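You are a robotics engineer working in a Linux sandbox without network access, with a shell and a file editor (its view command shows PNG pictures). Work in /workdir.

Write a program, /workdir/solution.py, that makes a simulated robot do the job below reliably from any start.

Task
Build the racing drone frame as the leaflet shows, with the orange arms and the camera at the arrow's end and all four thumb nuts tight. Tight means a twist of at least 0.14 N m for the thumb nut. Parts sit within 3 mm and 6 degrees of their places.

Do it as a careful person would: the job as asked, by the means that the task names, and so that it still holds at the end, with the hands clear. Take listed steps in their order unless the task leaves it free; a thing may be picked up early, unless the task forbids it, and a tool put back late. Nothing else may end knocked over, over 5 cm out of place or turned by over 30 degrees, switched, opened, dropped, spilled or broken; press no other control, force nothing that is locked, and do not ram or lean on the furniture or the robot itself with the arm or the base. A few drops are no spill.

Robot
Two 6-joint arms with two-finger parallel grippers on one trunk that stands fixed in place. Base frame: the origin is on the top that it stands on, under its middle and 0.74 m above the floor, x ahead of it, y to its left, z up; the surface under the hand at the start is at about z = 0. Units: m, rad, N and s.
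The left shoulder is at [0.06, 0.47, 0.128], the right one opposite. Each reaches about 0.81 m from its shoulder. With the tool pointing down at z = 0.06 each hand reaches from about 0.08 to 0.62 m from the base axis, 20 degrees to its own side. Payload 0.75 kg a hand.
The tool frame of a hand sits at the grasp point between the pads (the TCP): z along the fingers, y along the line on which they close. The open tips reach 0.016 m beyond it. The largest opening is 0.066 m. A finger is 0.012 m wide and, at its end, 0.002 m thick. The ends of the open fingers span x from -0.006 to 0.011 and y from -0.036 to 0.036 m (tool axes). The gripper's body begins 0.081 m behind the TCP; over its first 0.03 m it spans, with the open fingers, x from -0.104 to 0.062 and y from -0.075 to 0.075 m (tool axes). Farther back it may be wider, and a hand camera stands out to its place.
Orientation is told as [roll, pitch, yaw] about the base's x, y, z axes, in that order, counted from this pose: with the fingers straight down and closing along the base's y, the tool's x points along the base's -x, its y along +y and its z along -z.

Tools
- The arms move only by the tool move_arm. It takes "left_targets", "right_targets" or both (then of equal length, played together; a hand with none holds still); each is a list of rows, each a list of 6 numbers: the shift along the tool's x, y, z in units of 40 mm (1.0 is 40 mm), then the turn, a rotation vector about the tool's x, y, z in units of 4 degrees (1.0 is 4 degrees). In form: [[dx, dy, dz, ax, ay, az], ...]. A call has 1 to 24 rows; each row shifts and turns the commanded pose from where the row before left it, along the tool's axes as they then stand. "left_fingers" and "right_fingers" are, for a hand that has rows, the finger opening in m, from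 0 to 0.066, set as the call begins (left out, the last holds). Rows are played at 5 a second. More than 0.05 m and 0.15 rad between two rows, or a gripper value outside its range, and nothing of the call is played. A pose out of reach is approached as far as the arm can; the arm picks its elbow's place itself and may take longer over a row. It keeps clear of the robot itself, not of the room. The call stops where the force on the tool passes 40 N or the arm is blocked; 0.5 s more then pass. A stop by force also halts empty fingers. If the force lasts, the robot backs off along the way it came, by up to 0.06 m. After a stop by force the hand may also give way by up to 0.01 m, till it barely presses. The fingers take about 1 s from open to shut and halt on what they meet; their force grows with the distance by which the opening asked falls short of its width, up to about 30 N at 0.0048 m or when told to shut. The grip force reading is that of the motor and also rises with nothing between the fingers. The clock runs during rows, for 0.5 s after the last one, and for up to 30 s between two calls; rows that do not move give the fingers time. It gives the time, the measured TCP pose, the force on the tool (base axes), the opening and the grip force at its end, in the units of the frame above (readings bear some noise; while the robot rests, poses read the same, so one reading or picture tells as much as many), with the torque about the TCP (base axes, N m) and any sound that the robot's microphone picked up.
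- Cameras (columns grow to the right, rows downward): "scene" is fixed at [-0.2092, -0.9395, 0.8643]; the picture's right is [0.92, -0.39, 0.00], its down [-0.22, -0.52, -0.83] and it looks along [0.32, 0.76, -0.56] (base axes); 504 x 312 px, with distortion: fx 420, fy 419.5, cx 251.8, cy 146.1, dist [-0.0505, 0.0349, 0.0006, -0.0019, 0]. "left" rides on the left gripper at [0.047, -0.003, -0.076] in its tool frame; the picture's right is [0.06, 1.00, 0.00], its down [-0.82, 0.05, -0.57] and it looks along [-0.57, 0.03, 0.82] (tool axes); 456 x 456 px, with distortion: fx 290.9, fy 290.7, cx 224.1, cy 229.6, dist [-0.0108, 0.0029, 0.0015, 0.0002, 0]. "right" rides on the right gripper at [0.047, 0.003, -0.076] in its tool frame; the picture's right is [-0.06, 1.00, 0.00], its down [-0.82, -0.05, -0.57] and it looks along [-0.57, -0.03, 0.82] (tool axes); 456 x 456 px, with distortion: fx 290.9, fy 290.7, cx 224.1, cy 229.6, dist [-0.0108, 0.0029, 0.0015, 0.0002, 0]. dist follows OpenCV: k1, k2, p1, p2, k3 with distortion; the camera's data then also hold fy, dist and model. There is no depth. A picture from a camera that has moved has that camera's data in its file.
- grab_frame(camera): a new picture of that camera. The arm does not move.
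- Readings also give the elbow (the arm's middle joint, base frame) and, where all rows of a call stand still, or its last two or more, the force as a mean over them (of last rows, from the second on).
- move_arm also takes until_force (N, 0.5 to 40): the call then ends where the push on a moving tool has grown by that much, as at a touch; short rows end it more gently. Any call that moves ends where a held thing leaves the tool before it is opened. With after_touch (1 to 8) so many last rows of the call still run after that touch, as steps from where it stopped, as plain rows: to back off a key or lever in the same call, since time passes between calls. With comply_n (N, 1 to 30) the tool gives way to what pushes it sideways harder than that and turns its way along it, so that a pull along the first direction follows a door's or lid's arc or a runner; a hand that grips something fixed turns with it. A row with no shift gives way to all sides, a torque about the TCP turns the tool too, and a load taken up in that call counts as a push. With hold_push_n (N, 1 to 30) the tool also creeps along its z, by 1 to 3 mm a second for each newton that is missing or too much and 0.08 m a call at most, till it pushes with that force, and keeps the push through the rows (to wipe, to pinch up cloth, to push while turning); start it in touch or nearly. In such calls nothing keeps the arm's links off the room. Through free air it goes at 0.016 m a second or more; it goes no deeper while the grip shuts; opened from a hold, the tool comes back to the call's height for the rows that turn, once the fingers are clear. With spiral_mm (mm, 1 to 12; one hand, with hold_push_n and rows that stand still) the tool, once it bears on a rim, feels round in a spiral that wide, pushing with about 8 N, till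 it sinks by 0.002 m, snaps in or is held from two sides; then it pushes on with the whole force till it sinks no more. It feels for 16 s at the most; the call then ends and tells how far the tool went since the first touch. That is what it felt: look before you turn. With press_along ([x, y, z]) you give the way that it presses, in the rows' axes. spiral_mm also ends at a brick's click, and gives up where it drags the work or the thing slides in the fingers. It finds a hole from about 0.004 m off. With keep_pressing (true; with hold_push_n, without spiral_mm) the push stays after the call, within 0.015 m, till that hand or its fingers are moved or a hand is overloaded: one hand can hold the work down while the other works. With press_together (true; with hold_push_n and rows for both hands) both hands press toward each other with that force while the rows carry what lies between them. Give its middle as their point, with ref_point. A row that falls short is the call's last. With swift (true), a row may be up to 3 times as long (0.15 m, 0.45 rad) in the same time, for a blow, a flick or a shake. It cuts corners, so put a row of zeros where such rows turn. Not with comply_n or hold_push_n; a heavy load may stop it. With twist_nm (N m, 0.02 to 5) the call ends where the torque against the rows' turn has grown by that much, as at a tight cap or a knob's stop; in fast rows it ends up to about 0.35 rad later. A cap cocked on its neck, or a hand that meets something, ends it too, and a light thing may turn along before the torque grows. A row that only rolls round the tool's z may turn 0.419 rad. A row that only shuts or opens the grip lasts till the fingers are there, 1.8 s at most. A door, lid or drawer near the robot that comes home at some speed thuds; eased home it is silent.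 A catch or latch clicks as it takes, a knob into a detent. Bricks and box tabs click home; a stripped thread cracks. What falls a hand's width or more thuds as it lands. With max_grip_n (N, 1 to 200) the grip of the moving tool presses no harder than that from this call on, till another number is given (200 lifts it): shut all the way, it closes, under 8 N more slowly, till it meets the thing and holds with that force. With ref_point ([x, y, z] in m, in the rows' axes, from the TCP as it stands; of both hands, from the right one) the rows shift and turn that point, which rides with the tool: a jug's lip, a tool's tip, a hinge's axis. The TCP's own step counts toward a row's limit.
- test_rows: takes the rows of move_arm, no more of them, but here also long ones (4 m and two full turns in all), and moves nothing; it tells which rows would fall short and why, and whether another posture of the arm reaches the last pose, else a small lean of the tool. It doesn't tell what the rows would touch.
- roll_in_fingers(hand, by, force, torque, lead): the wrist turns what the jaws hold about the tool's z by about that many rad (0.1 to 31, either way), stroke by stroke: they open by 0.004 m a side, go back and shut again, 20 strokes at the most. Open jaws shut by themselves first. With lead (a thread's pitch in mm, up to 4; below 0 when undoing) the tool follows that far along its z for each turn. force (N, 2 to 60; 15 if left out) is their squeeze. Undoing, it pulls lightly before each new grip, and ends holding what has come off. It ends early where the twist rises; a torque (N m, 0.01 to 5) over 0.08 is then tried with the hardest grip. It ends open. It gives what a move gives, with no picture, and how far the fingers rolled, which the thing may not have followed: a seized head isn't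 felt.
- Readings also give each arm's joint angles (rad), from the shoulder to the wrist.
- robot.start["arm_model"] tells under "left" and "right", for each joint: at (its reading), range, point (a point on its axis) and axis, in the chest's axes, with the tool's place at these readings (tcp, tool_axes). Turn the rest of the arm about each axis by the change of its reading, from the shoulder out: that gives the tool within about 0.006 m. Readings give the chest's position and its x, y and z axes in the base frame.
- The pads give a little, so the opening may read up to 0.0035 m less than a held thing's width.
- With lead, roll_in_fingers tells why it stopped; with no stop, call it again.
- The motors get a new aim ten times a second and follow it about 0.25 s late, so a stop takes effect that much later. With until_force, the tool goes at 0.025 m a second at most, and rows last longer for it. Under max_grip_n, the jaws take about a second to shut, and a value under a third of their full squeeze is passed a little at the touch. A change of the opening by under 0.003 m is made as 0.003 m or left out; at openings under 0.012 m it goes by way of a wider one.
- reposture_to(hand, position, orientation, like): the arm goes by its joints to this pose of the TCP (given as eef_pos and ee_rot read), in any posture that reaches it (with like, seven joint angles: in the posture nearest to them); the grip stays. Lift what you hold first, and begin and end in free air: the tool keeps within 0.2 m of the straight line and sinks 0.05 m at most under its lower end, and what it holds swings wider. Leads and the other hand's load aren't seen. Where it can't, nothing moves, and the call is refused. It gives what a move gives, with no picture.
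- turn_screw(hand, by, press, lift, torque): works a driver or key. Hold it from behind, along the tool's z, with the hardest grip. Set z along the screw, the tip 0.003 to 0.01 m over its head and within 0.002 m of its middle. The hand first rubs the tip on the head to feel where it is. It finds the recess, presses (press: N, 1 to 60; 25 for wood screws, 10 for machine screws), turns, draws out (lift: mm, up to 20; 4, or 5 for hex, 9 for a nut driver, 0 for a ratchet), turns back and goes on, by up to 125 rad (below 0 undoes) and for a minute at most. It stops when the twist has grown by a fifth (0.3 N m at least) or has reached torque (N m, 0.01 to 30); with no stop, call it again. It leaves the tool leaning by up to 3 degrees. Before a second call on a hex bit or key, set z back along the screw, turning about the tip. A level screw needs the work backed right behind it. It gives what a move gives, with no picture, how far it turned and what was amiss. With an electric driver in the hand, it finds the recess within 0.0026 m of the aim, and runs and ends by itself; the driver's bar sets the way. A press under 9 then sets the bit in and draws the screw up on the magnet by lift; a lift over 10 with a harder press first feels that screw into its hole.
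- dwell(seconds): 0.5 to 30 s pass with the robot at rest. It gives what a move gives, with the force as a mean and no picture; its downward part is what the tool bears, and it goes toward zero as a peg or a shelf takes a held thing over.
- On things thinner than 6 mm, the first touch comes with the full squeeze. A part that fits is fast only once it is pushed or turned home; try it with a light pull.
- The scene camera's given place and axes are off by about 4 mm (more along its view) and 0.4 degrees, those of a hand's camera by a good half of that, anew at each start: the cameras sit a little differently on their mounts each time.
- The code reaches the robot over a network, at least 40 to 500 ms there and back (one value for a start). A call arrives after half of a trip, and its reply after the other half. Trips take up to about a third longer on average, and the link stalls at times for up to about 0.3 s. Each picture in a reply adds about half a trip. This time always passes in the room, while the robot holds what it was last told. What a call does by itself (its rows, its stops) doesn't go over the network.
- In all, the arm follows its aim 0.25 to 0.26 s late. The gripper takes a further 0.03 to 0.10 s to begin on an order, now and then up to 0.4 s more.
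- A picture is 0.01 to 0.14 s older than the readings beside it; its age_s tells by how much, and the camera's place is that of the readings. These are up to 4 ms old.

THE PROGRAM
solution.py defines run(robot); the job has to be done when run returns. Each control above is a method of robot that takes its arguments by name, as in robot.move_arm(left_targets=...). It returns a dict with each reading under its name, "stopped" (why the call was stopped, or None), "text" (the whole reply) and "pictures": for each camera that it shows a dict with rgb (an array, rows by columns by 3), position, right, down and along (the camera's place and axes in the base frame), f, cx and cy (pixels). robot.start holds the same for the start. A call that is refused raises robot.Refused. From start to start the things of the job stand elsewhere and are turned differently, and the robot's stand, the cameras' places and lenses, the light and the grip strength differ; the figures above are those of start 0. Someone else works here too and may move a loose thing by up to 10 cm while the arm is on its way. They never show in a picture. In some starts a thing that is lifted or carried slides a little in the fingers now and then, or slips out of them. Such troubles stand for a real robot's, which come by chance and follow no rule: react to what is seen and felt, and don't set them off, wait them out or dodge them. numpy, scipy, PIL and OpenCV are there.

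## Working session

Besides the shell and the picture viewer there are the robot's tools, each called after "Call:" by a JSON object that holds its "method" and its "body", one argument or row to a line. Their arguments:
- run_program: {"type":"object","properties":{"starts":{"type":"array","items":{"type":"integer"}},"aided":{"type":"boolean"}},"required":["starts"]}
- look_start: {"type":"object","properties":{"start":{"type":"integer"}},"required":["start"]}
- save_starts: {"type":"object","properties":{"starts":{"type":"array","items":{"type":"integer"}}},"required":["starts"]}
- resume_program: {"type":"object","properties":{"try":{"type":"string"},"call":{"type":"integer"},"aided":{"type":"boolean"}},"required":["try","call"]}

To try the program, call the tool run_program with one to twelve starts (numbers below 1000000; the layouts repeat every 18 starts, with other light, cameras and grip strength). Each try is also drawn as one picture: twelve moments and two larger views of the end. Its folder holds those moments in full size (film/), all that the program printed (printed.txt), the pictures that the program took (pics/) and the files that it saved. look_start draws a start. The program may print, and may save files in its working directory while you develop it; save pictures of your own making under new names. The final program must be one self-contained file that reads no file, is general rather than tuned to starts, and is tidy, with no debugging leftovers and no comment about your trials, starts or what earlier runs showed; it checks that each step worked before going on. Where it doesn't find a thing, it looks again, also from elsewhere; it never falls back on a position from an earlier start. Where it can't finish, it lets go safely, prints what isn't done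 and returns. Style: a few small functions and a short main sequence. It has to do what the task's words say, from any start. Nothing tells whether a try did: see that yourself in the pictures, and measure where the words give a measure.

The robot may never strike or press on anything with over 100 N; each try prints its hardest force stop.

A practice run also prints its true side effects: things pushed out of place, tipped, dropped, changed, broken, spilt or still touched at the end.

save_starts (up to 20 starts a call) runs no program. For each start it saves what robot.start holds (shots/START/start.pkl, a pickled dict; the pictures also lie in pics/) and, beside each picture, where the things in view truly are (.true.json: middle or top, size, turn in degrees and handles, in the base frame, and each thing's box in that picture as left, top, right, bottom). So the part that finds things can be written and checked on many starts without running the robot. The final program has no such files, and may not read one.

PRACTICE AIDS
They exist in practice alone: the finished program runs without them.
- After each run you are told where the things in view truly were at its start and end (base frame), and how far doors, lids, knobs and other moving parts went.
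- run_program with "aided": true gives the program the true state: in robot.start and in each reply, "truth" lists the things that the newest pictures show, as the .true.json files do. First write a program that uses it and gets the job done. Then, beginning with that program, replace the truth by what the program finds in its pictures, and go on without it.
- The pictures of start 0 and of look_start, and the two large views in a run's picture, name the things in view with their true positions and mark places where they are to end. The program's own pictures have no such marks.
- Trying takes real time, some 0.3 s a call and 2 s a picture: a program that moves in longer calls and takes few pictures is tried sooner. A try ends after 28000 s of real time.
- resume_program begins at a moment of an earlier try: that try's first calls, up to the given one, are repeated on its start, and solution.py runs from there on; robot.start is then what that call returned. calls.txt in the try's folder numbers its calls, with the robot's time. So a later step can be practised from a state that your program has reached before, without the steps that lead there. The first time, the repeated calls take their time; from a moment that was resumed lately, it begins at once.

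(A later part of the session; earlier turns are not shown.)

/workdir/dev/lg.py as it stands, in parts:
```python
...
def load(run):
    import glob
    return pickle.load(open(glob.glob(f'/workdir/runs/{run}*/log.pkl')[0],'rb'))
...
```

```bash
cd /workdir; cat src/c_filter.py src/e_steps.py src/f_spot.py
```

```text
# ---------------------------------------------------------------------------------- belief

class Belief:
    """A Kalman filter over the errors of its members. Each member has `at` and `correct`."""

    def __init__(self):
        self.covariance, self.members = np.zeros((0, 0)), []

    def add(self, member, sigmas):
        member.at = slice(len(self.covariance), len(self.covariance) + len(sigmas))
        self.covariance = np.pad(self.covariance, (0, len(sigmas)))
        self.members.append(member)
        self.loosen(member, sigmas)

    def loosen(self, member, sigmas, keep=1.0):
        """Keeps a share of the member's present error and adds a new one."""
        self.covariance[member.at] *= np.reshape(keep, (-1, 1))
        self.covariance[:, member.at] *= keep
        self.covariance[member.at, member.at] += np.diag(np.square(sigmas))

    def rows(self, member, block):
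        rows = np.zeros((6, len(self.covariance)))
        rows[:, member.at] = block
        return rows

    def spread(self, rows):
        return rows @ self.covariance @ rows.T

    def update(self, rows, information, pull):
        """Takes in a measurement of the twist `rows @ error`, given in information form."""
        gain = self.covariance @ rows.T @ inv(np.eye(6) + information @ self.spread(rows))
        self.covariance -= gain @ information @ rows @ self.covariance
        self.covariance = (self.covariance + self.covariance.T) / 2
        for member in self.members:
            member.correct(gain[member.at] @ pull)


# How much a touch may shift and turn a part
ON_TABLE = np.array([1.2, 1.2, 0, 0, 0, 0.02])
SET_DOWN = np.array([2.4, 2.4, 0.2, 0.002, 0.002, 0.04])
HELD = np.array([1, 0.6, 1, 0.02, 0.025, 0.03])
ON_BOLT = np.array([0, 0, 0, 0, 0, 0.03])


class Part:
    """A thing on the table, or with a holder: a hand or the frame. `local` is its pose there.

    `quality` tells how well it was recognised, and is zero while its place is unknown.
    """

    def __init__(self, belief, kind, shape):
        self.belief, self.kind, self.shape = belief, kind, shape
        self.holder, self.local, self.play, self.quality = None, np.eye(4), ON_TABLE, 0
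        self.width, self.turned = 0, 0  # its width where it is held, and how far a nut has been screwed on
        belief.add(self, np.zeros(6))

    def place(self, holder, where, sigmas):
        self.holder, self.local, self.play = holder, where, HELD if holder else ON_TABLE
        self.belief.loosen(self, sigmas, keep=0)

    def correct(self, step):
        self.local = nudged(self.local, step)

    def pose(self):
        return self.holder.pose() @ self.local if self.holder else self.local

    def movers(self):
        """The parts whose shifting would shift this one."""
        return [self, self.holder] if isinstance(self.holder, Part) else [self]

    def rows(self):
        """How the filter's errors move the part, as a twist in the base frame."""
        parent = self.holder.pose() if self.holder else np.eye(4)
        own = self.belief.rows(self, adjoint(parent @ pose(*self.local[:3, 3])))
        return own + self.holder.rows() if self.holder else own

    def seen_from(self, hand):
        """Its pose in a hand's camera, and how the filter's errors move it there, along its own axes."""
        T = self.pose()
        rows = adjoint(inv(T)) @ (self.rows() - hand.rows(of_camera=True))
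        rows[5] *= self.kind not in ROUND  # the spin of a round part doesn't show
        return inv(hand.camera()) @ T, rows


# ---------------------------------------------------------------------------------- arms

UPPER_ARM, ELBOW_BEND, FOREARM, WRIST_TO_TCP = 305.85, 0.196, 300, 200
JOINT_AXES = 2, 1, 1, 2, 1, 2
LINKS = [np.eye(4), pose(ry=ELBOW_BEND) @ pose(z=UPPER_ARM) @ pose(ry=-ELBOW_BEND), pose(z=FOREARM),
         np.eye(4), np.eye(4), pose(z=WRIST_TO_TCP)]


def forward(shoulder, joints):
    """The tool's pose, and the twist in the base frame that each joint gives it."""
    T, screws = pose(*shoulder), []
    for angle, axis, link in zip(joints, JOINT_AXES, LINKS):
        screws.append(np.r_[np.cross(T[:3, 3], T[:3, axis]), T[:3, axis]])
        T = T @ pose(0, 0, 0, *angle * np.eye(3)[axis]) @ link
    return T, np.transpose(screws)


def inverse(shoulder, T):
    """The joints for a tool pose, elbow up. Out of reach, the arm points at it stretched."""
    x, y, z = T[:3, 3] - WRIST_TO_TCP * T[:3, 2] - shoulder
    span = (x * x + y * y + z * z - UPPER_ARM ** 2 - FOREARM ** 2) / (2 * UPPER_ARM * FOREARM)
    bend = np.arccos(np.clip(span, -1, 1))
    waist = np.arctan2(y, x)
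    lean = np.arctan2(np.hypot(x, y), z) - np.arctan2(FOREARM * np.sin(bend), UPPER_ARM + FOREARM * np.cos(bend))
    W = (pose(rz=waist) @ pose(ry=lean + bend))[:3, :3].T @ T[:3, :3]
    return np.array([waist, lean - ELBOW_BEND, bend + ELBOW_BEND,
                     np.arctan2(W[1, 2], W[0, 2]), np.arccos(W[2, 2]), np.arctan2(W[2, 1], -W[2, 0])])


JOINT_ERROR = np.array([0.015, 0.015, 0.02, 0.04, 0.04, 0.04])
JOINT_DRIFT = np.array([0.003, 0.004, 0.006, 0.008, 0.01, 0.006])
MOUNT_ERROR = np.array([2, 2, 3, 0.005, 0.005, 0.005])


class Arm:
    """What is believed of an arm: a fixed and a drifting offset of its joints, and its camera's mount."""

    def __init__(self, belief, side, start):
        self.belief, self.side = belief, side
        model = start['arm_model'][side]
        self.shoulder = 1000 * np.add(model['point'][1], start['chest position'])
        self.limits = np.delete(model['range'], 2, axis=0)
        self.offset, self.drift = np.zeros(6), np.zeros(6)
        self.joints = inverse(self.shoulder, self.read_pose(start))
        picture = start['pictures'][side]
        camera = pose(*1000 * np.array(picture['position']))
        camera[:3, :3] = Rotation.from_matrix(np.c_[picture['right'], picture['down'], picture['along']]).as_matrix()
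        self.mount = inv(self.read_pose(start)) @ camera
        belief.add(self, np.r_[JOINT_ERROR, JOINT_DRIFT, MOUNT_ERROR])
        self.take(start)

    def read_pose(self, reply):
        turn = Rotation.from_euler('xyz', reply[self.side + '_ee_rot']).as_rotvec()
        return pose(*1000 * np.array(reply[self.side + '_eef_pos']), *turn) @ DOWN

    def take(self, reply):
        """Takes in the readings after a move; the farther it went, the less the old drift holds."""
        joints = inverse(self.shoulder, self.read_pose(reply))
        keep = np.exp(-norm((joints - self.joints) * (1, 1, 1, 1, 1, 0.1)) ** 1.5 - 0.001)
        self.belief.loosen(self, np.pad(JOINT_DRIFT, 6) * np.sqrt(1 - keep ** 2), np.repeat([1, keep, 1], 6))
        self.drift *= keep
        self.joints, self.opening = joints, 1000 * reply[self.side + '_grip_width']
        self.torque = -self.read_pose(reply)[:3, 2] @ reply[self.side + '_torque']

    def correct(self, step):
        self.offset += step[:6]
        self.drift += step[6:12]
        self.mount = nudged(self.mount, step[12:])

    def pose(self):
        return forward(self.shoulder, self.joints + self.offset + self.drift)[0]

    def camera(self):
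        return self.pose() @ self.mount

    def rows(self, of_camera=False):
        """How the filter's errors move the tool or its camera, as a twist in the base frame."""
        tool, screws = forward(self.shoulder, self.joints + self.offset + self.drift)
        return self.belief.rows(self, np.c_[screws, screws, of_camera * adjoint(tool @ pose(*self.mount[:3, 3]))])


# ---------------------------------------------------------------------------------- the job

def leaflet_steps():
    """Each part's kind and its seat on the bottom plate, in the leaflet's order."""
    def on_bolts(z):
        return [pose(x, y, z, rz=np.arctan2(y, x)) for x, y in BOLTS]
    return [*zip(['orange arm'] * 2 + ['white arm'] * 2, on_bolts(4)), ('camera deck', pose(z=13)),
            *(('spacer', seat) for seat in on_bolts(16)), ('top plate', pose(z=40)),
            *(('thumb nut', seat) for seat in on_bolts(43))]


def turns(count):
    return [pose(rz=2 * pi * k / count) for k in range(count)]


Grasp = namedtuple('Grasp', 'tool width')


def grasp(width, x, y, tips, yaw=0, lean=0):
    """A tool pose on a part, with the fingertips at the given height, and the part's width there."""
    return Grasp(pose(x, y, tips + 3, rz=yaw) @ pose(ry=lean) @ pose(z=13) @ DOWN, width)


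def leaning(width, x, tips, yaws, leans):
    return [grasp(width, x, 0, tips, yaw, sign * lean) for yaw in yaws for lean in leans for sign in (1, -1)]


def by_its_ends(length):
    """The grasp on the two faces of a round part that lies on its side."""
    return Grasp(pose(z=length / 2, rx=pi / 2) @ pose(z=13) @ DOWN, length)


STEPS = leaflet_steps()
FINISHED = Shape(bottom_plate() + [s for kind, seat in STEPS for s in placed(SHAPES[kind].solids, seat)])

# Per kind: the grasps to mount it with, further ones to shift or right it with, the turns that leave it looking
# the same, the ways it can lie on the table (upright first), and the tool shifts that show the frame past it.
Handling = namedtuple('Handling', 'grasps other_grasps aliases rests peeks')
PLATE_PEEKS = [pose(30, 65), pose(30, -65)]
ARM_HANDLING = Handling(
    [grasp(13.2, 29, 0, 1.5)],
    [grasp(13.2, 32, 0, 1.5, pi), *(grasp(27, MOTOR, 0, 14, k * pi / 4) for k in range(8)),
     *leaning(27, MOTOR, 16, (pi / 2, -pi / 2), (0.95, 1.65))],
    turns(1), [pose(z=1, ry=-0.038), *(pose(z=10.3, ry=-0.07) @ pose(rx=roll) for roll in (1.66, -1.66))], [pose(40)])
HANDLING = {
    'bottom plate': Handling([grasp(5, x, y, 24, np.arctan2(y, x) + k * pi / 2) for x, y in BOLTS for k in (1, -1)],
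                             [], turns(1), turns(1), []),
    'orange arm': ARM_HANDLING, 'white arm': ARM_HANDLING,
    'camera deck': Handling([grasp(30, 0, 0, 7, yaw) for yaw in (0, pi)], leaning(30, 0, 9, (0, pi), [0.2]),
                            turns(1), turns(1), PLATE_PEEKS),
    'top plate': Handling([grasp(22, 0, 0, 5.5)], leaning(22, 0, 6, [0], [0.2]), turns(4), turns(1), PLATE_PEEKS),
    'spacer': Handling([grasp(12, 0, 0, 11)],
                       [*leaning(12, 0, 10, [0], (0.35, 0.72, 0.9, pi / 2)), *leaning(12, 0, 17, [0], (0.35, 0.55, 0.72, pi / 2)),
                        by_its_ends(24)],
                       turns(16) + [pose(z=24, rx=pi) @ turn for turn in turns(16)],
                       [pose(), pose(-12, 0, 6, ry=pi / 2)], turns(1)),
    'thumb nut': Handling([grasp(19.4, 0, 0, 4.5)],
                          [*leaning(19.4, 0, 4.5, [0], (0.35, 0.72, 0.9, pi / 2, pi - 0.7, pi)), by_its_ends(13)],
                          turns(16), [pose(), pose(-7, 0, 9.7, ry=pi / 2), pose(z=13, ry=pi)], turns(1))}


# ---------------------------------------------------------------------------------- finding parts

def colour_masks(view):
    """Which pixels show which colour, judged against the blue mat."""
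    def hsv(image):
        return cv2.split(cv2.cvtColor(np.clip(image, 0, None).astype(np.float32), cv2.COLOR_RGB2HSV))
    hue, saturation, value = hsv(view.rgb)
    mat = (abs(hue - 212) < 18) & (saturation > 0.33) & (value > 90)
    if mat.mean() > 0.04:
        hue, saturation, value = hsv(view.rgb * COLOURS['ground'][0] / np.median(view.rgb[mat], axis=0))

    def tinted(low, high, least=0.3):
        return ((hue - low) % 360 < high - low) & (saturation > least) & (value > 45)
    masks = {'ground': tinted(195, 226) & (value > 105), 'white': (saturation < 0.3) & (value > 135),
             'dark': (value < 75) | ((value < 125) & (saturation < 0.36)), 'orange': tinted(5, 34),
             'brass': tinted(34, 100, 0.12), 'green': tinted(100, 185, 0.12), 'purple': tinted(232, 300), 'red': tinted(335, 372)}
    masks['steel'] = masks['white'] | masks['dark'] | masks['orange']
    glare = view.rgb[..., :2].min(2) > 225
    masks['brass'] |= glare & (cv2.dilate(patches(glare, 45, 45), np.ones((15, 15))) == 0)
    return {name: (mask * view.free).astype(np.uint8) for name, mask in masks.items()}


def probes(shape, rest):
    """Points along the rim of each colour of a resting part as seen from above, and on the table around it."""
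    half = np.abs(shape.corners).max() + 15
    grid = np.mgrid[-half:half:150j, -half:half:150j, :1].reshape(3, -1).T
    step, eye = half / 75, np.array([0, 0, 9000])
    rays = unit(grid - eye)
    depth, index, _ = shape.cast(apply(inv(rest), eye), rays @ rest[:3, :3])
    names = np.array([s.colour for s in shape.solids] + ['ground'])[index]
    points, groups = eye + np.minimum(depth, eye[2])[:, None] * rays, {}
    for name in np.unique(names):
        region = (names == name).astype(np.uint8)
        inside = step * cv2.distanceTransform(region.reshape(150, 150), cv2.DIST_L2, 3).ravel()
        if region.sum() * step ** 2 > min(100, half) and name != 'wire':
            rim = points[abs(inside - (8 if name == 'ground' else min(0.6 * inside.max(), 5))) < step]
            rim = rim[np.argsort(np.arctan2(*(rim - rim.mean(0))[:, :2].T))]
            groups[name] = rim[np.linspace(0, len(rim), 24, endpoint=False).astype(int)]
    return groups


def resemblance(view, masks, camera, groups, places):
    """For each place on the table: how well the picture shows the probes' colours there (0 to 1)."""
    centres, score = apply(inv(camera), places).astype(np.float32), 1
    for name, points in groups.items():
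        pixels = view.pixels(centres[:, None] + (points @ camera[:3, :3]).astype(np.float32))
        share = sample(masks[name], pixels, cv2.INTER_NEAREST).mean(1)
        if name == 'ground':
            white = sample(masks['white'], pixels, cv2.INTER_NEAREST).mean(1)
            share = np.sqrt(np.minimum(share + white * np.where(places[:, 0] < WHITE_STRIP, 1, share), 1))
        score = score * share * (share > 0.4)
    return score ** (1 / len(groups))


def sightings(view, masks, camera, ground, shape, rest, count):
    """Likely poses of a part that rests on one of the ground points, as (score, pose), tried at `count` turns."""
    groups, found = probes(shape, rest), []
    key = min(groups.keys() - {'ground', 'steel'}, key=lambda name: masks[name].sum())
    near = ground[norm(ground - camera[:3, 3], axis=-1) < 1.65 * camera[2, 3]]
    for turn in turns(count):
        turned = {name: apply(turn, points) for name, points in groups.items()}
        column, row = np.clip(view.pixels(apply(inv(camera), near + turned[key][0])), 0, len(view.free) - 1).astype(int).T
        places = near[masks[key][row, column] > 0][:30000]
        if len(places):
            scores = resemblance(view, masks, camera, turned, places)
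            found += [(scores[i], pose(*places[i]) @ turn @ rest) for i in np.argsort(-scores)[:60] if scores[i] > 0.6]
    distinct = []
    for score, T in sorted(found, key=lambda item: -item[0]):
        if all(distance(T, other) > 16 + np.ptp(shape.corners[:, 1]) / 3 for _, other in distinct):
            distinct.append((score, T))
    return distinct
```

```bash
cd /workdir; export OMP_NUM_THREADS=1 OPENBLAS_NUM_THREADS=1; cat dev/sk.py; cat dev/rp.py | head -60; ls runs/029_start141 runs/029_start156; grep -n "def distance" -A4 src/a_shapes.py; sed -n 1,25p src/a_shapes.py
```

```text
# replays search pictures with the present seek: sk.py RUN n_watch partindex lo hi
from sn import *
import copy
run,n,kind,lo,hi=sys.argv[1:6]
b,h,parts,v,m=restore(run,int(n)); st,L=load(run); H={h.side:h for h in b.hands}; r=h.robot
part=b.frame if kind=='frame' else parts[-1]; print(part.kind,m); part.holder,part.local,part.quality=None,part.pose(),0
Bench.chart=lambda *a:None; ims=[]; names=[]
_c=Bench.candidates
def cands(*a):
    F=sorted(_c(*a),key=lambda f:-f[0])
    for f in F[:2]: print('     cand of %d: %.2f match %.2f'%(len(F),f[0],f[2].match),twist(f[1]).round(1).tolist())
    return F
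Bench.candidates=cands
for i in range(m,int(hi)):
    name,k,rep=L[i]
    if name=='move_arm': H['left' if 'left_targets' in k else 'right'].take(rep)
    elif i>=int(lo):
        r.grab_frame=lambda camera: rep; h=H[k['camera']]; t0=time.time(); part.quality=0; b.seek(h)
        print(i+1,'%.1fs'%(time.time()-t0),'q %.2f'%part.quality,twist(part.pose()).round(2) if part.quality else '',[p.kind for p in b.lost() if p is not part])
        if part.quality or len(sys.argv)>6:
            v=h.view(); ims.append(ticks(v,[(part.shape,part.seen_from(h)[0])],h.camera()[2,:3],(0,0,456,380),1.0)); names.append(i+1)
        T=[t for t in rep['truth'] if kind in t['name'] and t['tilt']>3]
        if T: print('      truth',[(t['centre'],t['yaw'],t['tilt']) for t in T])
sheet(ims[:9],cols=3,names=names)
# exact replay of a run with its own code; dumps its trace
import sys,pickle,numpy as np,os
D='/workdir/runs/'+sys.argv[1]
exec(open(D+'/solution.py').read().split('# ---- dev only')[0])
st,L=pickle.load(open(D+'/log.pkl','rb'))
class Fake:
    class Refused(Exception): pass
    def __init__(s): s.start=st; s.i=0
    def __getattr__(s,name):
        def f(**k):
            n,k0,r=L[s.i]; s.i+=1; assert n==name,(s.i,n,name); return r
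        return f
F=Fake(); NCALL=lambda:F.i
exec(open('/workdir/dev/tracer.py').read())
try: run(F)
except Exception as e: print('ended',repr(e))
pickle.dump(TR,open(D+'/trace.pkl','wb')); print(F.i,len(L),len(TR))
runs/029_start141:
calls.txt
events.txt
film
film.png
log.pkl
pics
printed.txt
solution.py

runs/029_start156:
calls.txt
events.txt
film
film.png
log.pkl
pics
printed.txt
solution.py
58:def distance(a, b):
59-    """How far apart two poses are, seen from above."""
60-    return norm((a - b)[:2, 3])
61-
62-
"""Builds the racing drone frame with two arms and their hand cameras.

Each part has a small solid model. The models are fitted to the edges in the pictures, and one
Kalman filter keeps the parts' poses together with the errors of the arms and camera mounts.
Lengths are in mm, angles in rad, poses are 4x4 matrices, twists are (shift, rotation vector).
"""
from collections import namedtuple
from contextlib import suppress

import cv2
import numpy as np
from numpy import pi
from numpy.linalg import inv, norm
from scipy.spatial.transform import Rotation


class Setback(Exception):
    """A step went wrong and has to start over."""


class Trouble(Exception):
    """The job can't be finished."""


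# ---------------------------------------------------------------------------------- poses
```

```bash
cd /workdir; cat src/h_plan.py src/f_map.py
```

```text
# ---------------------------------------------------------------------------------- plans

Plan = namedtuple('Plan', 'part hand alias grasp goal')
CLEARANCE = 11  # how much wider than a part the fingers open
NEARBY = 110  # things this near a part may be in the gripper's way


def by_distance(bench, T):
    """The hands, the one with the nearer shoulder first."""
    return sorted(bench.hands, key=lambda hand: distance(T, pose(*hand.shoulder)))


def mounting_hands(bench, kind):
    """The hands that have to reach all seats of a kind."""
    return bench.hands[:1] if kind.endswith('arm') else bench.hands


def room_for(bench, part, width):
    return Room(bench.heights(part), width + CLEARANCE)


def goal_cost(room, hand, goal, tool, impossible=np.inf):
    """How awkward it is for a hand to set a part down at a goal, coming from over the bolt tips."""
    raised = pose(z=BOLT_TIP + 15 - goal[2, 3]) @ goal @ tool
    return room.cost(hand, goal @ tool, impossible) + 20 * max(0.3 - hand.slack(raised), 0)


def best_plan(bench, part, grasps, goals):
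    """The cheapest way to carry a part to one of the goals. Both they and the plan come with their cost."""
    plans = []
    for held in grasps:
        room = room_for(bench, part, held.width)
        for hand in bench.hands:
            takings = [(room.cost(hand, part.pose() @ alias @ held.tool), alias) for alias in HANDLING[part.kind].aliases]
            taking, alias = cheapest(takings)
            if taking < np.inf:
                leaving, goal = cheapest(goals, lambda goal: goal_cost(room, hand, goal, held.tool))
                lean = norm((part.pose() @ alias @ held.tool)[:2, 2])
                effort = distance(part.pose(), pose(*hand.shoulder)) / 200 + 4 * lean
                plans += [(taking + leaving + effort, Plan(part, hand, alias, held, goal)) for taking, alias in takings]
    return cheapest(plans, lambda plan: np.inf if plan.hand.shies_from(part.pose() @ plan.alias @ plan.grasp.tool) else 0)


def seat_choices(kind, seat):
    """The turns at which a part may go on its seat, as (cost, pose) pairs."""
    if kind in ROUND:
        return [(abs(yaw), seat @ pose(rz=yaw)) for yaw in (0, -0.4, 0.4)]
    return [(0, seat @ alias) for alias in HANDLING[kind].aliases]


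def motor_grips(yaws, leans):
    """Tool poses on an arm that are astride its motor, as (cost, pose) pairs. The first yaw and lean are best."""
    return [(abs(yaw - yaws[0]) + abs(lean - leans[0]), grasp(27, MOTOR, 0, 12, yaw, lean).tool)
            for yaw in yaws for lean in leans]


UPRIGHT_ON_MOTOR = motor_grips((pi, pi - 0.4, pi + 0.4), (0, 0.3, -0.3))


def site_cost(bench, site, room):
    """How awkward it is to build the frame there."""
    cost = 0
    for kind, seat in STEPS[:5] + STEPS[-4:]:
        for hand in mounting_hands(bench, kind):
            cost += min(extra + goal_cost(room, hand, choice, held.tool, 20)
                        for extra, choice in seat_choices(kind, site @ seat) for held in HANDLING[kind].grasps)
    for _, seat in STEPS[:4]:
        cost += min(extra + room.cost(hand, site @ seat @ tool, 20) for extra, tool in UPRIGHT_ON_MOTOR for hand in bench.hands)
    return cost


def choose_site(bench):
    """Where to build: in reach of both hands, with as little as can be in the way."""
    fixed, plate = bench.heights(*bench.parts), bench.frame.pose()
    areas = [footprint(part.shape, part.pose()) for part in bench.loose()]
    sites = [pose(x, y) @ turn for x in range(200, 281, 20) for y in range(-30, 31, 15) for turn in turns(24)]
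    options = []
    for site in [plate] * lies_flat(bench.frame) + sites:
        taken = footprint(FINISHED, site, 18)
        chores = sum((taken & area).any() for area in areas) + (site is not plate) + 10 * fixed[taken].any()
        options.append((2 * chores + norm(twist(inv(plate) @ site)[3:]) / 4, site))
    room = Room(fixed, 30)
    return cheapest(options, lambda site: site_cost(bench, site, room))[1]


def lies_flat(part):
    """Whether a part stands upright on the table itself."""
    return bool(abs(part.pose()[2, 3]) < 2.5 and part.pose()[2, 2] > 0.998)


def parking_places(bench, part, avoided=()):
    """Free places, beside the site and far from the avoided parts, that are handy for mounting, as (cost, pose) pairs."""
    handling, free = HANDLING[part.kind], bench.bare & (bench.heights(part) == 0) & ~footprint(FINISHED, bench.site)
    for other in avoided:
        free &= ~footprint(other.shape, other.pose(), NEARBY)
    gaps = CELL * cv2.distanceTransform(free.astype(np.uint8), cv2.DIST_L2, 3)
    room, places = room_for(bench, part, handling.grasps[0].width), []
    lies = [turn @ rest for turn in turns(8) for rest in handling.rests[:1 if lies_flat(part) else None]]
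    for x, y in np.mgrid[120:446:25, -450:451:25].reshape(2, -1).T:
        for place in (pose(x, y) @ lie for lie in lies):
            column, row = cells(apply(place, part.shape.edges[::5, :3])).T
            gap = gaps[row, column].min()
            if gap > 15:
                handy = min(room.cost(hand, place @ held.tool, 10)
                            for hand in mounting_hands(bench, part.kind) for held in handling.grasps)
                way = distance(place, part.pose()) + distance(place, bench.site)
                places.append((handy + way / 200 + max(45 - gap, 0) / 12 + 2 * (~bench.mat[row, column]).mean()
                               + 3 * (1 - place[2, 2]), place))
    return places


# ---------------------------------------------------------------------------------- room to move

CELL, MAP_CORNER, MAP_SIZE = 3, np.array([-150, -690]), (460, 320)
TABLE = np.dstack([*np.meshgrid(*map(np.arange, MAP_SIZE[::-1])), np.zeros(MAP_SIZE)]) * CELL + (*MAP_CORNER, 0)
WHITE_STRIP = 260  # up to this x the table may be white, beyond it lies the mat
ROBOT_PARTS = [(Shape([solid('dark', disc(radius), 0, height)]), pose(x, y))
               for x, y, radius, height in ((0, 0, 45, 900), (60, 470, 60, 200), (60, -470, 60, 200))]


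def cells(points):
    """The map's column and row under each point."""
    return np.clip((points[..., :2] - MAP_CORNER) / CELL + 0.5, 0, np.array(MAP_SIZE[::-1]) - 1).astype(np.int32)


def relief(items):
    """A height map of (shape, pose) pairs."""
    heights = np.zeros(MAP_SIZE, np.float32)
    blocks = [apply(T, np.r_[s.low, s.high]) for shape, T in items for s in shape.solids]
    for block in sorted(blocks, key=lambda block: block[:, 2].max()):
        cv2.fillConvexPoly(heights, cv2.convexHull(cells(block)), block[:, 2].max())
    return heights


def widened(heights, margin):
    size = 2 * round(margin / CELL) + 1
    return cv2.dilate(heights, cv2.getStructuringElement(cv2.MORPH_ELLIPSE, (size, size)))


def footprint(shape, T, margin=0):
    return widened(relief([(shape, T)]), margin) > 0


def patches(mask, rows, columns):
    """Those areas of a mask that are at least so many cells in size."""
    return cv2.morphologyEx(mask.astype(np.uint8), cv2.MORPH_OPEN, np.ones((rows, columns), np.uint8))


def foreign_heights(mat, white):
    """Guesses the heights of what covers the table. A wide band ahead is the foot of a standing leaflet."""
    leaflets = np.maximum.accumulate(patches(~mat & (TABLE[..., 0] > WHITE_STRIP + 60), 41, 3), axis=1)
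    slopes = np.minimum(2 * CELL * np.cumsum(leaflets, axis=1), 275)
    return np.maximum(slopes, 30 * patches(~mat & ~white, 3, 3)).astype(np.float32)


def gripper_points(opening):
    """Points on the fingers, the gripper's body and its camera, in the tool frame."""
    rings = np.vstack([np.linspace(f.low, f.high, 14) for f in fingers(opening)])
    body = np.mgrid[-104:70:9j, -75:75:7j, -72:-141:2j].reshape(3, -1).T
    return np.vstack([*rings, *(rings + np.roll(rings, 1, axis=1)) / 2, body])


class Room:
    """Rates tool poses by how near they come to things, to the ends of the arm's joints and to earlier misses."""

    def __init__(self, heights, opening, *loads):
        self.layers = np.stack([widened(heights, margin) for margin in (3, 9, 18)], axis=-1)
        self.points = np.vstack([gripper_points(opening), *loads])

    def outline(self, hand, tool):
        """Points on the gripper, its load and the forearm."""
        return np.r_[apply(tool, self.points), np.linspace(*hand.forearm(tool), 8)]

    def cost(self, hand, tool, impossible=np.inf):
        slack = hand.slack(tool)
        if slack < 0.1:
            return impossible
        points = self.outline(hand, tool)
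        column, row = cells(points).T
        hits = (self.layers[row, column] > points[:, 2:]).any(0)
        if hits[0]:
            return impossible
        misses = sum((norm(T - tool, axis=0) < (0.3, 0.3, 0.3, 15)).all() for T in hand.missed)
        return 3 * hits[1] + hits[2] + 5 * (max(0.4 - slack, 0) + misses) + hand.crowding(tool) / 8 + 20 * abs(tool[2, 1])


def cheapest(options, further_cost=lambda thing: 0):
    """The best of some (cost, thing) pairs. Further costs are worked out only while they can matter."""
    best = np.inf, None
    for cost, thing in sorted(options, key=lambda option: option[0]):
        if cost < best[0]:
            best = min(best, (cost + further_cost(thing), thing), key=lambda option: option[0])
    return best
```

```bash
cd /workdir; export OMP_NUM_THREADS=1 OPENBLAS_NUM_THREADS=1; (python dev/rp.py 029_start141 > /tmp/rp141.txt 2>&1 &) ; python dev/rp.py 029_start156 > /tmp/rp156.txt 2>&1; sleep 20; tail -n 12 /tmp/rp141.txt /tmp/rp156.txt; cat dev/sn.py; cat dev/tracer.py
```

```text
==> /tmp/rp141.txt <==
Trying again: the spacer is not where it should be.
Trying again: the spacer seems to lie where no hand can take it.
Trying again: the spacer seems to lie where no hand can take it.
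Trying again: the spacer seems to lie where no hand can take it.
Trying again: the spacer seems to lie where no hand can take it.
The frame is built and its four thumb nuts are tight.
1128 1128 2044

==> /tmp/rp156.txt <==
Trying again: the spacer is not where it should be.
Trying again: the spacer is not where it should be.
The frame is built and its four thumb nuts are tight.
1129 1129 2032
# overlays of the belief recorded in a run's trace: sn.py RUN n1,n2 [box]  (belief just before that picture; n+ = before the next)
from eng import *
import functools
from c2 import ticks
@functools.lru_cache(None)
def frame_shape(n): return Shape(bottom_plate()+[s for k,seat in STEPS[4:4+n] for s in placed(SHAPES[k].solids,seat)])
class Fake:
    def __init__(s,st): s.start=st
def restore(run,n):
    st,L=load(run); TR=pickle.load(open(glob.glob(f'/workdir/runs/{run}*/trace.pkl')[0],'rb')); r=Fake(st); b=Bench(r)
    O={p.at.start:p for p in b.parts}; O.update({h.side:h for h in b.hands}); O[None]=None
    m,ids,what,*a=next(e for e in TR if e[0]>=n-1 and e[2]=='watch'); s=a[-1]
    b.belief.covariance=s['cov'].copy()
    for k,v in s['hands'].items(): O[k].offset,O[k].drift,O[k].mount,O[k].joints=(x.copy() for x in v)
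    b.parts=[p for p in b.parts if p.at.start in ids]; b.frame.shape=frame_shape(len(STEPS)+1-len(b.parts))
    for k,(h,local,q) in s['parts'].items(): O[k].holder,O[k].local,O[k].quality=O[h],local.copy(),q; O[k].play=HELD if h else ON_TABLE
    for p in b.parts:
        if p.holder is b.frame and p.kind.endswith(('arm','nut')): b.fitted.append(p); p.play=ON_BOLT
    h=O[a[0]]; h.opening=next(1000*e[2][h.side+'_grip_width'] for e in L[m::-1] if h.side+'_grip_width' in e[2])
    r.grab_frame=lambda camera: L[m][2]
    return b,h,[O[i] for i in a[1]],h.view(),m+1
if __name__=='__main__':
    ims=[]; names=[]
    for n in sys.argv[2].split(','):
        b,h,parts,v,m=restore(sys.argv[1],int(n.strip('+')))
        if n.endswith('+'):
            try: b.watch(h,*parts)
            except Setback as e: print(e)
        near=list(dict.fromkeys([*parts,*b.in_sight(h,v,260)]))
        ims.append(ticks(v,[(p.shape,p.seen_from(h)[0]) for p in near],h.camera()[2,:3],(0,0,456,380),1.5)); names.append(n)
    sheet(ims,cols=2,names=names)
# records the belief-level events of a run (exec'd after the program's source)
TR=[]; BENCH=[None]
def pid(x): return None if x is None else x.side if isinstance(x,Hand) else x.at.start
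def snapshot(b):
    return dict(cov=b.belief.covariance.copy(),hands={h.side:(h.offset.copy(),h.drift.copy(),h.mount.copy(),h.joints.copy()) for h in b.hands},
                parts={pid(p):(pid(p.holder),p.local.copy(),p.quality) for p in b.parts})
def tr(*e):
    b=BENCH[0]
    if b: TR.append((NCALL(),[pid(p) for p in b.parts],*e))
def hook(owner,name,before=None,after=None):
    f=owner[name] if isinstance(owner,dict) else getattr(owner,name)
    def g(*a,**k):
        caller=sys._getframe(1).f_code.co_name; j=1
        while caller in ('g','loosen','<genexpr>','<lambda>'): j+=1; caller=sys._getframe(j).f_code.co_name
        if before: before(caller,*a,**k)
        r=f(*a,**k)
        if after: after(caller,r,*a,**k)
        return r
    owner.__setitem__(name,g) if isinstance(owner,dict) else setattr(owner,name,g)
def _scanned(c,r,b,*a,**k): BENCH[0]=b; tr('sync',snapshot(b))
hook(Bench,'scan',after=_scanned); hook(Bench,'seek',after=_scanned)
hook(Arm,'take',after=lambda c,r,h,reply: tr('take',h.side))
hook(Hand,'view',after=lambda c,r,h: None)
hook(Bench,'watch',before=lambda c,b,h,*parts,**k: tr('watch',h.side,[pid(p) for p in parts],c,snapshot(b)))
hook(Belief,'loosen',before=lambda c,s,m,sig,*a,**k: c not in ('take','absorb','place','add') and tr('loosen',pid(m),np.array(sig),c))
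hook(Part,'place',before=lambda c,p,holder,where,sig: c!='admit' and tr('place',pid(p),pid(holder),where.copy(),np.array(sig),c))
hook(globals(),'pick',before=lambda c,b,plan: tr('alias',pid(plan.part),plan.alias))
hook(globals(),'mount',before=lambda c,b,plan: tr('mount',pid(plan.part),inv(b.frame.pose())@plan.goal))
hook(globals(),'lower',after=lambda c,r,*a: tr('lower',pid(a[-2]),c,r))
hook(globals(),'turn_nut',after=lambda c,r,b,h,nut,*a,**k: tr('height',pid(nut),nut.local[2,3]))
```

```bash
cd /workdir; export OMP_NUM_THREADS=1 OPENBLAS_NUM_THREADS=1; grep -n -i "Trying again" -B6 -A6 runs/029_start141/events.txt | cut -c1-210 | head -90
```

```text
(no output)
```

```bash
cd /workdir; cat dev/wrap.py | head -70; grep -n -i "setback\|seems\|not where" runs/029_start141/events.txt | cut -c1-200 | head
```

```text
# ---- dev only
import pickle, time, traceback, sys
np.set_printoptions(precision=2,suppress=True,linewidth=170)
class Rec:
    def __init__(s,robot): s.r=robot; s.start=robot.start; s.log=[]; s.Refused=robot.Refused; s.t0=time.time()
    def __getattr__(s,name):
        f=getattr(s.r,name)
        def g(**k):
            r=f(**k); s.log.append((name,k,r))
            if r.get('stopped') and 'torque grew' not in r['stopped']: ev('STOP',r['stopped'][:150])
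            return r
        return g
    def dump(s):
        pickle.dump((s.start,s.log),open('log.pkl','wb')); print('calls',len(s.log),'pics',sum(e[0]=='grab_frame' for e in s.log),'real',round(time.time()-s.t0),'cpu',round(time.process_time()))
EV=[]; REC=[None]
def fmt(x):
    if isinstance(x,np.ndarray) and x.shape==(4,4): x=twist(x); return '(%.1f %.1f %.1f|%.2f %.2f %.2f)'%tuple(x)
    if isinstance(x,Part): return x.kind+'#%d'%(x.at.start//6-6)
    if isinstance(x,Hand): return x.side
    if isinstance(x,Plan): return 'plan(%s %s at %s grasp %s goal %s)'%(fmt(x.part),x.hand.side,fmt(x.part.pose()),fmt(x.grasp.tool),fmt(x.goal))
    if isinstance(x,Hold): return 'c%d %s motor %d lean %.2f yaw %.2f'%(x.corner,x.hand.side,x.motor,np.arccos(-x.tool[2,2]),np.arctan2(-x.tool[0,1],x.tool[1,1]))
    if isinstance(x,(Bench,View)) or callable(x): return ''
    if isinstance(x,list): return '['+' '.join(map(fmt,x))+']'
    return '%.3f'%x if isinstance(x,float) else str(x)
def ev(*a): EV.append('%4d '%(len(REC[0].log) if REC[0] else 0)+' '.join(map(fmt,a)))
def traced(name,show=False):
    f=globals()[name]
    def g(*a,**k):
        if not show: ev('>',name,*a)
        try: r=f(*a,**k)
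        except (Setback,Trouble) as e: ev('!',name,e); raise
        if show: ev('<',name,*a[1:],'=',r)
        return r
    globals()[name]=g
for n in 'pick put mount thread_on press_home let_go park fit_part tighten straighten grip_motor slide_home run_down screw_down free_hands place_plate grip_nut'.split(): traced(n)
for n in 'long_stroke firm_stroke idle_torque choose_site thread_on swing_of'.split(): traced(n,True)
_measure,_loosen,_scan,_settle=Bench.measure,Belief.loosen,Bench.scan,Hand.settle
def measure(s,hand,view,part,insist=False):
    Z0=part.seen_from(hand)[0]; m=_measure(s,hand,view,part,insist)
    if insist or (m is not None and m<GOOD_MATCH and sys._getframe(1).f_code.co_name=='watch' and False):
        d=twist(inv(Z0)@part.seen_from(hand)[0]); ev('     see',hand.side[0],part,m,'moved %.1f %.1f %.1f|%.0f %.0f %.0f'%(*d[:3],*d[3:]*1e3))
    return m
def loosen(s,member,*a,**k):
    if sys._getframe(1).f_code.co_name=='absorb': ev('     SURPRISE',member)
    _loosen(s,member,*a,**k)
def scan(s,hand):
    _scan(s,hand); ev('scan',hand,hand.pose(),'lost:',s.lost())
_seek=Bench.seek
def seek(s,hand):
    was=s.lost(); _seek(s,hand); ev('seek',hand,hand.pose(),'lost:',s.lost(),'found:',[[p,p.pose(),p.quality] for p in was if p.quality])
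Bench.seek=seek
def settle(s,goal,tol):
    n=len(REC[0].log)
    try: _settle(s,goal,tol)
    finally: ev('     settle',len(REC[0].log)-n,norm((goal-s.pose())[:3,3]),(inv(goal)@s.pose())[:3,3].round(1),twist(inv(goal)@s.pose())[3:].round(2))
Bench.measure,Belief.loosen,Bench.scan,Hand.settle=measure,loosen,scan,settle
_offset=Bench.offset
def offset(s,part,seat):
    r=_offset(s,part,seat)
    if sys._getframe(1).f_code.co_name in('press_home',): ev('     offset',part,r.round(3))
    return r
Bench.offset=offset
_run=run
def run(robot):
    robot=REC[0]=Rec(robot)
    try: _run(robot)
    except Exception: traceback.print_exc(limit=-4)
    open('events.txt','w').write('\n'.join(EV)+'\n'); robot.dump()
258: 343 ! pick the spacer is not where it should be
259: 343 ! fit_part the spacer is not where it should be
275: 371 ! park the spacer seems to lie where no hand can take it
276: 371 ! fit_part the spacer seems to lie where no hand can take it
281: 373 ! park the spacer seems to lie where no hand can take it
282: 373 ! fit_part the spacer seems to lie where no hand can take it
287: 375 ! park the spacer seems to lie where no hand can take it
288: 375 ! fit_part the spacer seems to lie where no hand can take it
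293: 377 ! park the spacer seems to lie where no hand can take it
294: 377 ! fit_part the spacer seems to lie where no hand can take it
```

```bash
cd /workdir; export OMP_NUM_THREADS=1 OPENBLAS_NUM_THREADS=1; sed -n 255,305p runs/029_start141/events.txt | cut -c1-220; python dev/sk.py 029_start141 343 spacer 343 381 x 2>&1 | cut -c1-200
```

```text
 340 > fit_part  spacer (-32.0 32.0 16.0|0.00 0.00 2.36)
 340 > pick  plan(spacer#6 left at (430.3 98.7 -0.0|-0.00 -0.00 -0.00) grasp (0.0 0.0 27.0|0.00 3.14 0.00) goal (250.2 49.3 16.1|-0.00 0.00 0.84))
 343      see l spacer#6 0.000 moved 0.0 -0.0 0.0|0 -0 -0
 343 ! pick the spacer is not where it should be
 343 ! fit_part the spacer is not where it should be
 343 > free_hands 
 347 seek left (379.2 97.2 192.9|-0.00 -2.88 0.01) lost: [spacer#6] found: []
 349 seek left (381.1 99.0 186.5|2.11 -2.06 0.28) lost: [spacer#6] found: []
 352 seek left (380.0 102.0 196.1|-2.11 -2.07 -0.28) lost: [spacer#6] found: []
 354 seek left (362.3 176.5 243.7|-1.00 -2.71 -0.13) lost: [spacer#6] found: []
 356 seek left (359.4 180.2 249.1|0.99 -2.71 0.13) lost: [spacer#6] found: []
 358 seek left (380.0 271.7 252.8|-2.26 -1.92 -0.30) lost: [spacer#6] found: []
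 360 seek left (378.2 269.8 251.1|-0.52 -2.84 -0.05) lost: [spacer#6] found: []
 362 seek left (179.3 65.6 255.0|1.89 -2.26 0.27) lost: [spacer#6] found: []
 364 seek left (201.8 237.0 249.8|0.50 -2.84 0.08) lost: [spacer#6] found: []
 366 seek left (200.5 240.1 252.0|2.27 -1.90 0.31) lost: [spacer#6] found: []
 369 seek right (358.1 -178.7 256.3|0.99 -2.73 0.13) lost: [spacer#6] found: []
 371 seek right (359.4 -178.6 246.9|-0.98 -2.72 -0.11) lost: [] found: [[spacer#6 (599.6 -214.1 6.0|0.16 1.56 -0.16) 0.978]]
 371 > fit_part  spacer (-32.0 32.0 16.0|0.00 0.00 2.36)
 371 > park  [spacer#6]
 371 ! park the spacer seems to lie where no hand can take it
 371 ! fit_part the spacer seems to lie where no hand can take it
 371 > free_hands 
 373 seek right (379.7 -212.0 192.5|-0.01 -2.89 -0.01) lost: [] found: [[spacer#6 (599.6 -215.0 6.0|0.03 1.57 -0.03) 0.978]]
 373 > fit_part  spacer (-32.0 32.0 16.0|0.00 0.00 2.36)
 373 > park  [spacer#6]
 373 ! park the spacer seems to lie where no hand can take it
 373 ! fit_part the spacer seems to lie where no hand can take it
 373 > free_hands 
 375 seek right (379.8 -215.0 189.6|-0.01 -2.88 -0.00) lost: [] found: [[spacer#6 (598.7 -215.0 6.0|0.02 1.57 -0.02) 0.978]]
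 375 > fit_part  spacer (-32.0 32.0 16.0|0.00 0.00 2.36)
 375 > park  [spacer#6]
 375 ! park the spacer seems to lie where no hand can take it
 375 ! fit_part the spacer seems to lie where no hand can take it
 375 > free_hands 
 377 seek right (380.2 -215.1 189.6|0.00 -2.88 -0.00) lost: [] found: [[spacer#6 (598.6 -215.2 6.0|0.00 1.57 -0.00) 0.978]]
 377 > fit_part  spacer (-32.0 32.0 16.0|0.00 0.00 2.36)
 377 > park  [spacer#6]
 377 ! park the spacer seems to lie where no hand can take it
 377 ! fit_part the spacer seems to lie where no hand can take it
 377 > free_hands 
 379 seek right (380.1 -215.8 188.4|0.00 -2.88 0.01) lost: [] found: [[spacer#6 (604.3 -215.1 0.0|-0.00 -0.00 0.00) 0.985]]
 379 > fit_part  spacer (-32.0 32.0 16.0|0.00 0.00 2.36)
 379 > park  [spacer#6]
 379 > pick  plan(spacer#6 right at (604.3 -215.1 0.0|-0.00 -0.00 0.00) grasp (4.5 0.0 25.2|-0.00 -2.79 -0.00) goal (420.0 -100.0 0.0|0.00 0.00 2.36))
 381      see r spacer#6 1.000 moved -0.9 1.2 -0.2|2 2 -1
 383      see r spacer#6 1.000 moved -0.4 -0.1 -0.9|-1 -1 0
 386      settle 2 0.973 [-0.3 -0.4  0.8] [ 0. -0.  0.]
 389      see r spacer#6 None moved -0.0 0.0 0.0|0 0 -0
 389 > put  right spacer#6 (420.0 -100.0 0.0|0.00 0.00 2.36)
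 392      see r spacer#6 None moved -0.0 0.0 0.0|-0 0 -0
spacer 343
347 0.6s q 0.00  []
349 0.6s q 0.00  []
352 0.5s q 0.00  []
354 0.5s q 0.00  []
356 0.5s q 0.00  []
358 0.5s q 0.00  []
360 0.5s q 0.00  []
362 0.6s q 0.00  []
364 0.5s q 0.00  []
366 0.5s q 0.00  []
369 0.5s q 0.00  []
     cand of 5: 0.98 match 1.00 [600.0, -216.0, 6.0, 0.0, 1.6, 0.0]
     cand of 5: 0.95 match 0.98 [588.0, -210.0, 0.0, 0.0, 0.0, 0.0]
371 0.6s q 0.98 [ 599.62 -214.08    6.      0.16    1.56   -0.16] []
     cand of 6: 0.98 match 1.00 [600.0, -213.0, 6.0, 0.0, 1.6, 0.0]
     cand of 6: 0.95 match 0.97 [585.0, -213.0, 0.0, 0.0, 0.0, 0.0]
373 0.6s q 0.98 [ 599.61 -214.98    6.      0.03    1.57   -0.03] []
     cand of 6: 0.98 match 1.00 [591.0, -213.0, 6.0, 0.0, 1.6, 0.0]
     cand of 6: 0.97 match 1.00 [606.0, -216.0, 0.0, 0.0, 0.0, 0.0]
375 0.7s q 0.98 [ 598.72 -214.97    6.      0.02    1.57   -0.02] []
     cand of 4: 0.98 match 1.00 [591.0, -213.0, 6.0, 0.0, 1.6, 0.0]
     cand of 4: 0.95 match 0.98 [591.0, -216.0, 0.0, 0.0, 0.0, 0.0]
377 0.5s q 0.98 [ 598.62 -215.18    6.      0.      1.57   -0.  ] []
     cand of 7: 0.99 match 1.00 [585.0, -216.0, 0.0, 0.0, 0.0, 0.0]
     cand of 7: 0.98 match 1.00 [600.0, -216.0, 6.0, 0.0, 1.6, 0.0]
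379 0.5s q 0.99 [ 604.29 -215.13    0.     -0.     -0.      0.  ] []
     cand of 5: 0.91 match 1.00 [606.0, -216.0, 0.0, 0.0, 0.0, 0.0]
     cand of 5: 0.34 match 0.38 [606.0, -228.0, 6.0, -1.2, 1.2, 1.2]
381 0.4s q 0.91 [ 605.96 -214.45   -0.      0.     -0.      0.  ] []
```

```bash
cd /workdir; export OMP_NUM_THREADS=1 OPENBLAS_NUM_THREADS=1; cat dev/sa.py; head -20 runs/029_start141/events.txt | cut -c1-200; python - <<'E'
import pickle
for r in ('141','156'):
    st,L=pickle.load(open(f'/workdir/runs/029_start{r}/log.pkl','rb'))
    seen={}
    for n,k,rep in L[:30]:
        for t in rep.get('truth',[]):
            if 'spacer' in t['name']: seen[tuple(round(c,3) for c in t['centre'])]=t['name']
    print(r,seen)
E
```

```text
# survey accuracy over runs
from sv import *
for run in sys.argv[1:]:
    try: b=surveyed(run)
    except Exception as e: print(run,'ERR',repr(e)[:60]); continue
    n=int(run.split('start')[1]); out=[]
    left=list(b.parts)
    for k,T in truth_start(n):
        c=[p for p in left if p.kind==k and p.quality and distance(p.pose(),T)<12]
        if c: left.remove(min(c,key=lambda p:distance(p.pose(),T)))
        else: out.append(('missed',k,T[:2,3].round().tolist()))
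    print(run,out,[(p.kind,p.pose()[:2,3].round().tolist(),round(float(p.quality),2)) for p in left],'minq %.2f'%min(p.quality for p in b.parts),flush=True)
   3 scan left (353.9 480.6 252.7|-0.72 -2.81 -0.07) lost: [bottom plate#0 orange arm#1 orange arm#2 white arm#3 white arm#4 camera deck#5 spacer#6 spacer#7 spacer#8 spacer#9 top plate#10 thumb nut#11
   5 scan left (383.8 266.6 241.1|-1.46 -2.52 -0.20) lost: [bottom plate#0 orange arm#2 spacer#7 spacer#8 spacer#9 top plate#10 thumb nut#11 thumb nut#12 thumb nut#13 thumb nut#14]
   7 scan left (364.4 180.9 246.1|-0.04 -2.89 -0.02) lost: [bottom plate#0 spacer#7 spacer#8 spacer#9 top plate#10 thumb nut#11 thumb nut#12 thumb nut#13 thumb nut#14]
  10 scan left (180.0 60.6 249.4|2.60 -1.51 0.36) lost: [spacer#7 spacer#8 spacer#9 top plate#10 thumb nut#11 thumb nut#12 thumb nut#13 thumb nut#14]
  13 scan left (199.0 240.7 256.1|1.44 -2.52 0.23) lost: [spacer#7 spacer#8 spacer#9 top plate#10 thumb nut#11 thumb nut#12 thumb nut#13 thumb nut#14]
  16 scan right (361.2 -486.6 249.8|0.69 -2.81 0.13) lost: [spacer#8 spacer#9 top plate#10 thumb nut#11 thumb nut#12 thumb nut#13 thumb nut#14]
  18 scan right (381.8 -263.4 249.4|1.48 -2.51 0.28) lost: [top plate#10 thumb nut#13 thumb nut#14]
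  20 scan right (358.8 -178.8 248.9|0.00 -2.89 0.01) lost: [top plate#10]
  23 scan right (180.5 -59.4 249.9|-2.61 -1.49 -0.35) lost: []
  26 scan right (199.0 -240.8 252.8|-1.45 -2.52 -0.22) lost: []
  26 > place_plate 
  26 < choose_site = (220.0 15.0 0.0|-0.00 -0.00 -1.57)
  26 > park  [spacer#7]
  26 > pick  plan(spacer#7 right at (310.4 -75.1 0.1|-0.00 -0.00 -0.00) grasp (0.0 0.0 27.0|0.00 3.14 0.00) goal (320.0 0.0 0.0|0.00 0.00 0.00))
  28      see r spacer#7 0.984 moved -0.2 0.1 -0.0|-0 2 0
  30      see r spacer#7 0.944 moved 0.1 -0.1 0.3|0 1 -3
  32      settle 1 0.563 [ 0.3 -0.5 -0.2] [-0.  0. -0.]
  35      see r spacer#7 0.939 moved -0.1 0.0 0.9|-4 -16 -0
  35 > put  right spacer#7 (320.0 0.0 0.0|0.00 0.00 0.00)
  37      see r spacer#7 1.000 moved -0.1 0.0 0.3|0 -0 0
141 {(0.601, -0.216, 0.012): 'spacer', (0.306, -0.073, 0.012): 'spacer', (0.426, 0.098, 0.012): 'spacer', (0.396, -0.204, 0.012): 'spacer'}
156 {(0.434, 0.15, 0.012): 'spacer', (0.417, -0.053, 0.012): 'spacer', (0.516, -0.314, 0.012): 'spacer', (0.212, -0.143, 0.012): 'spacer'}
```

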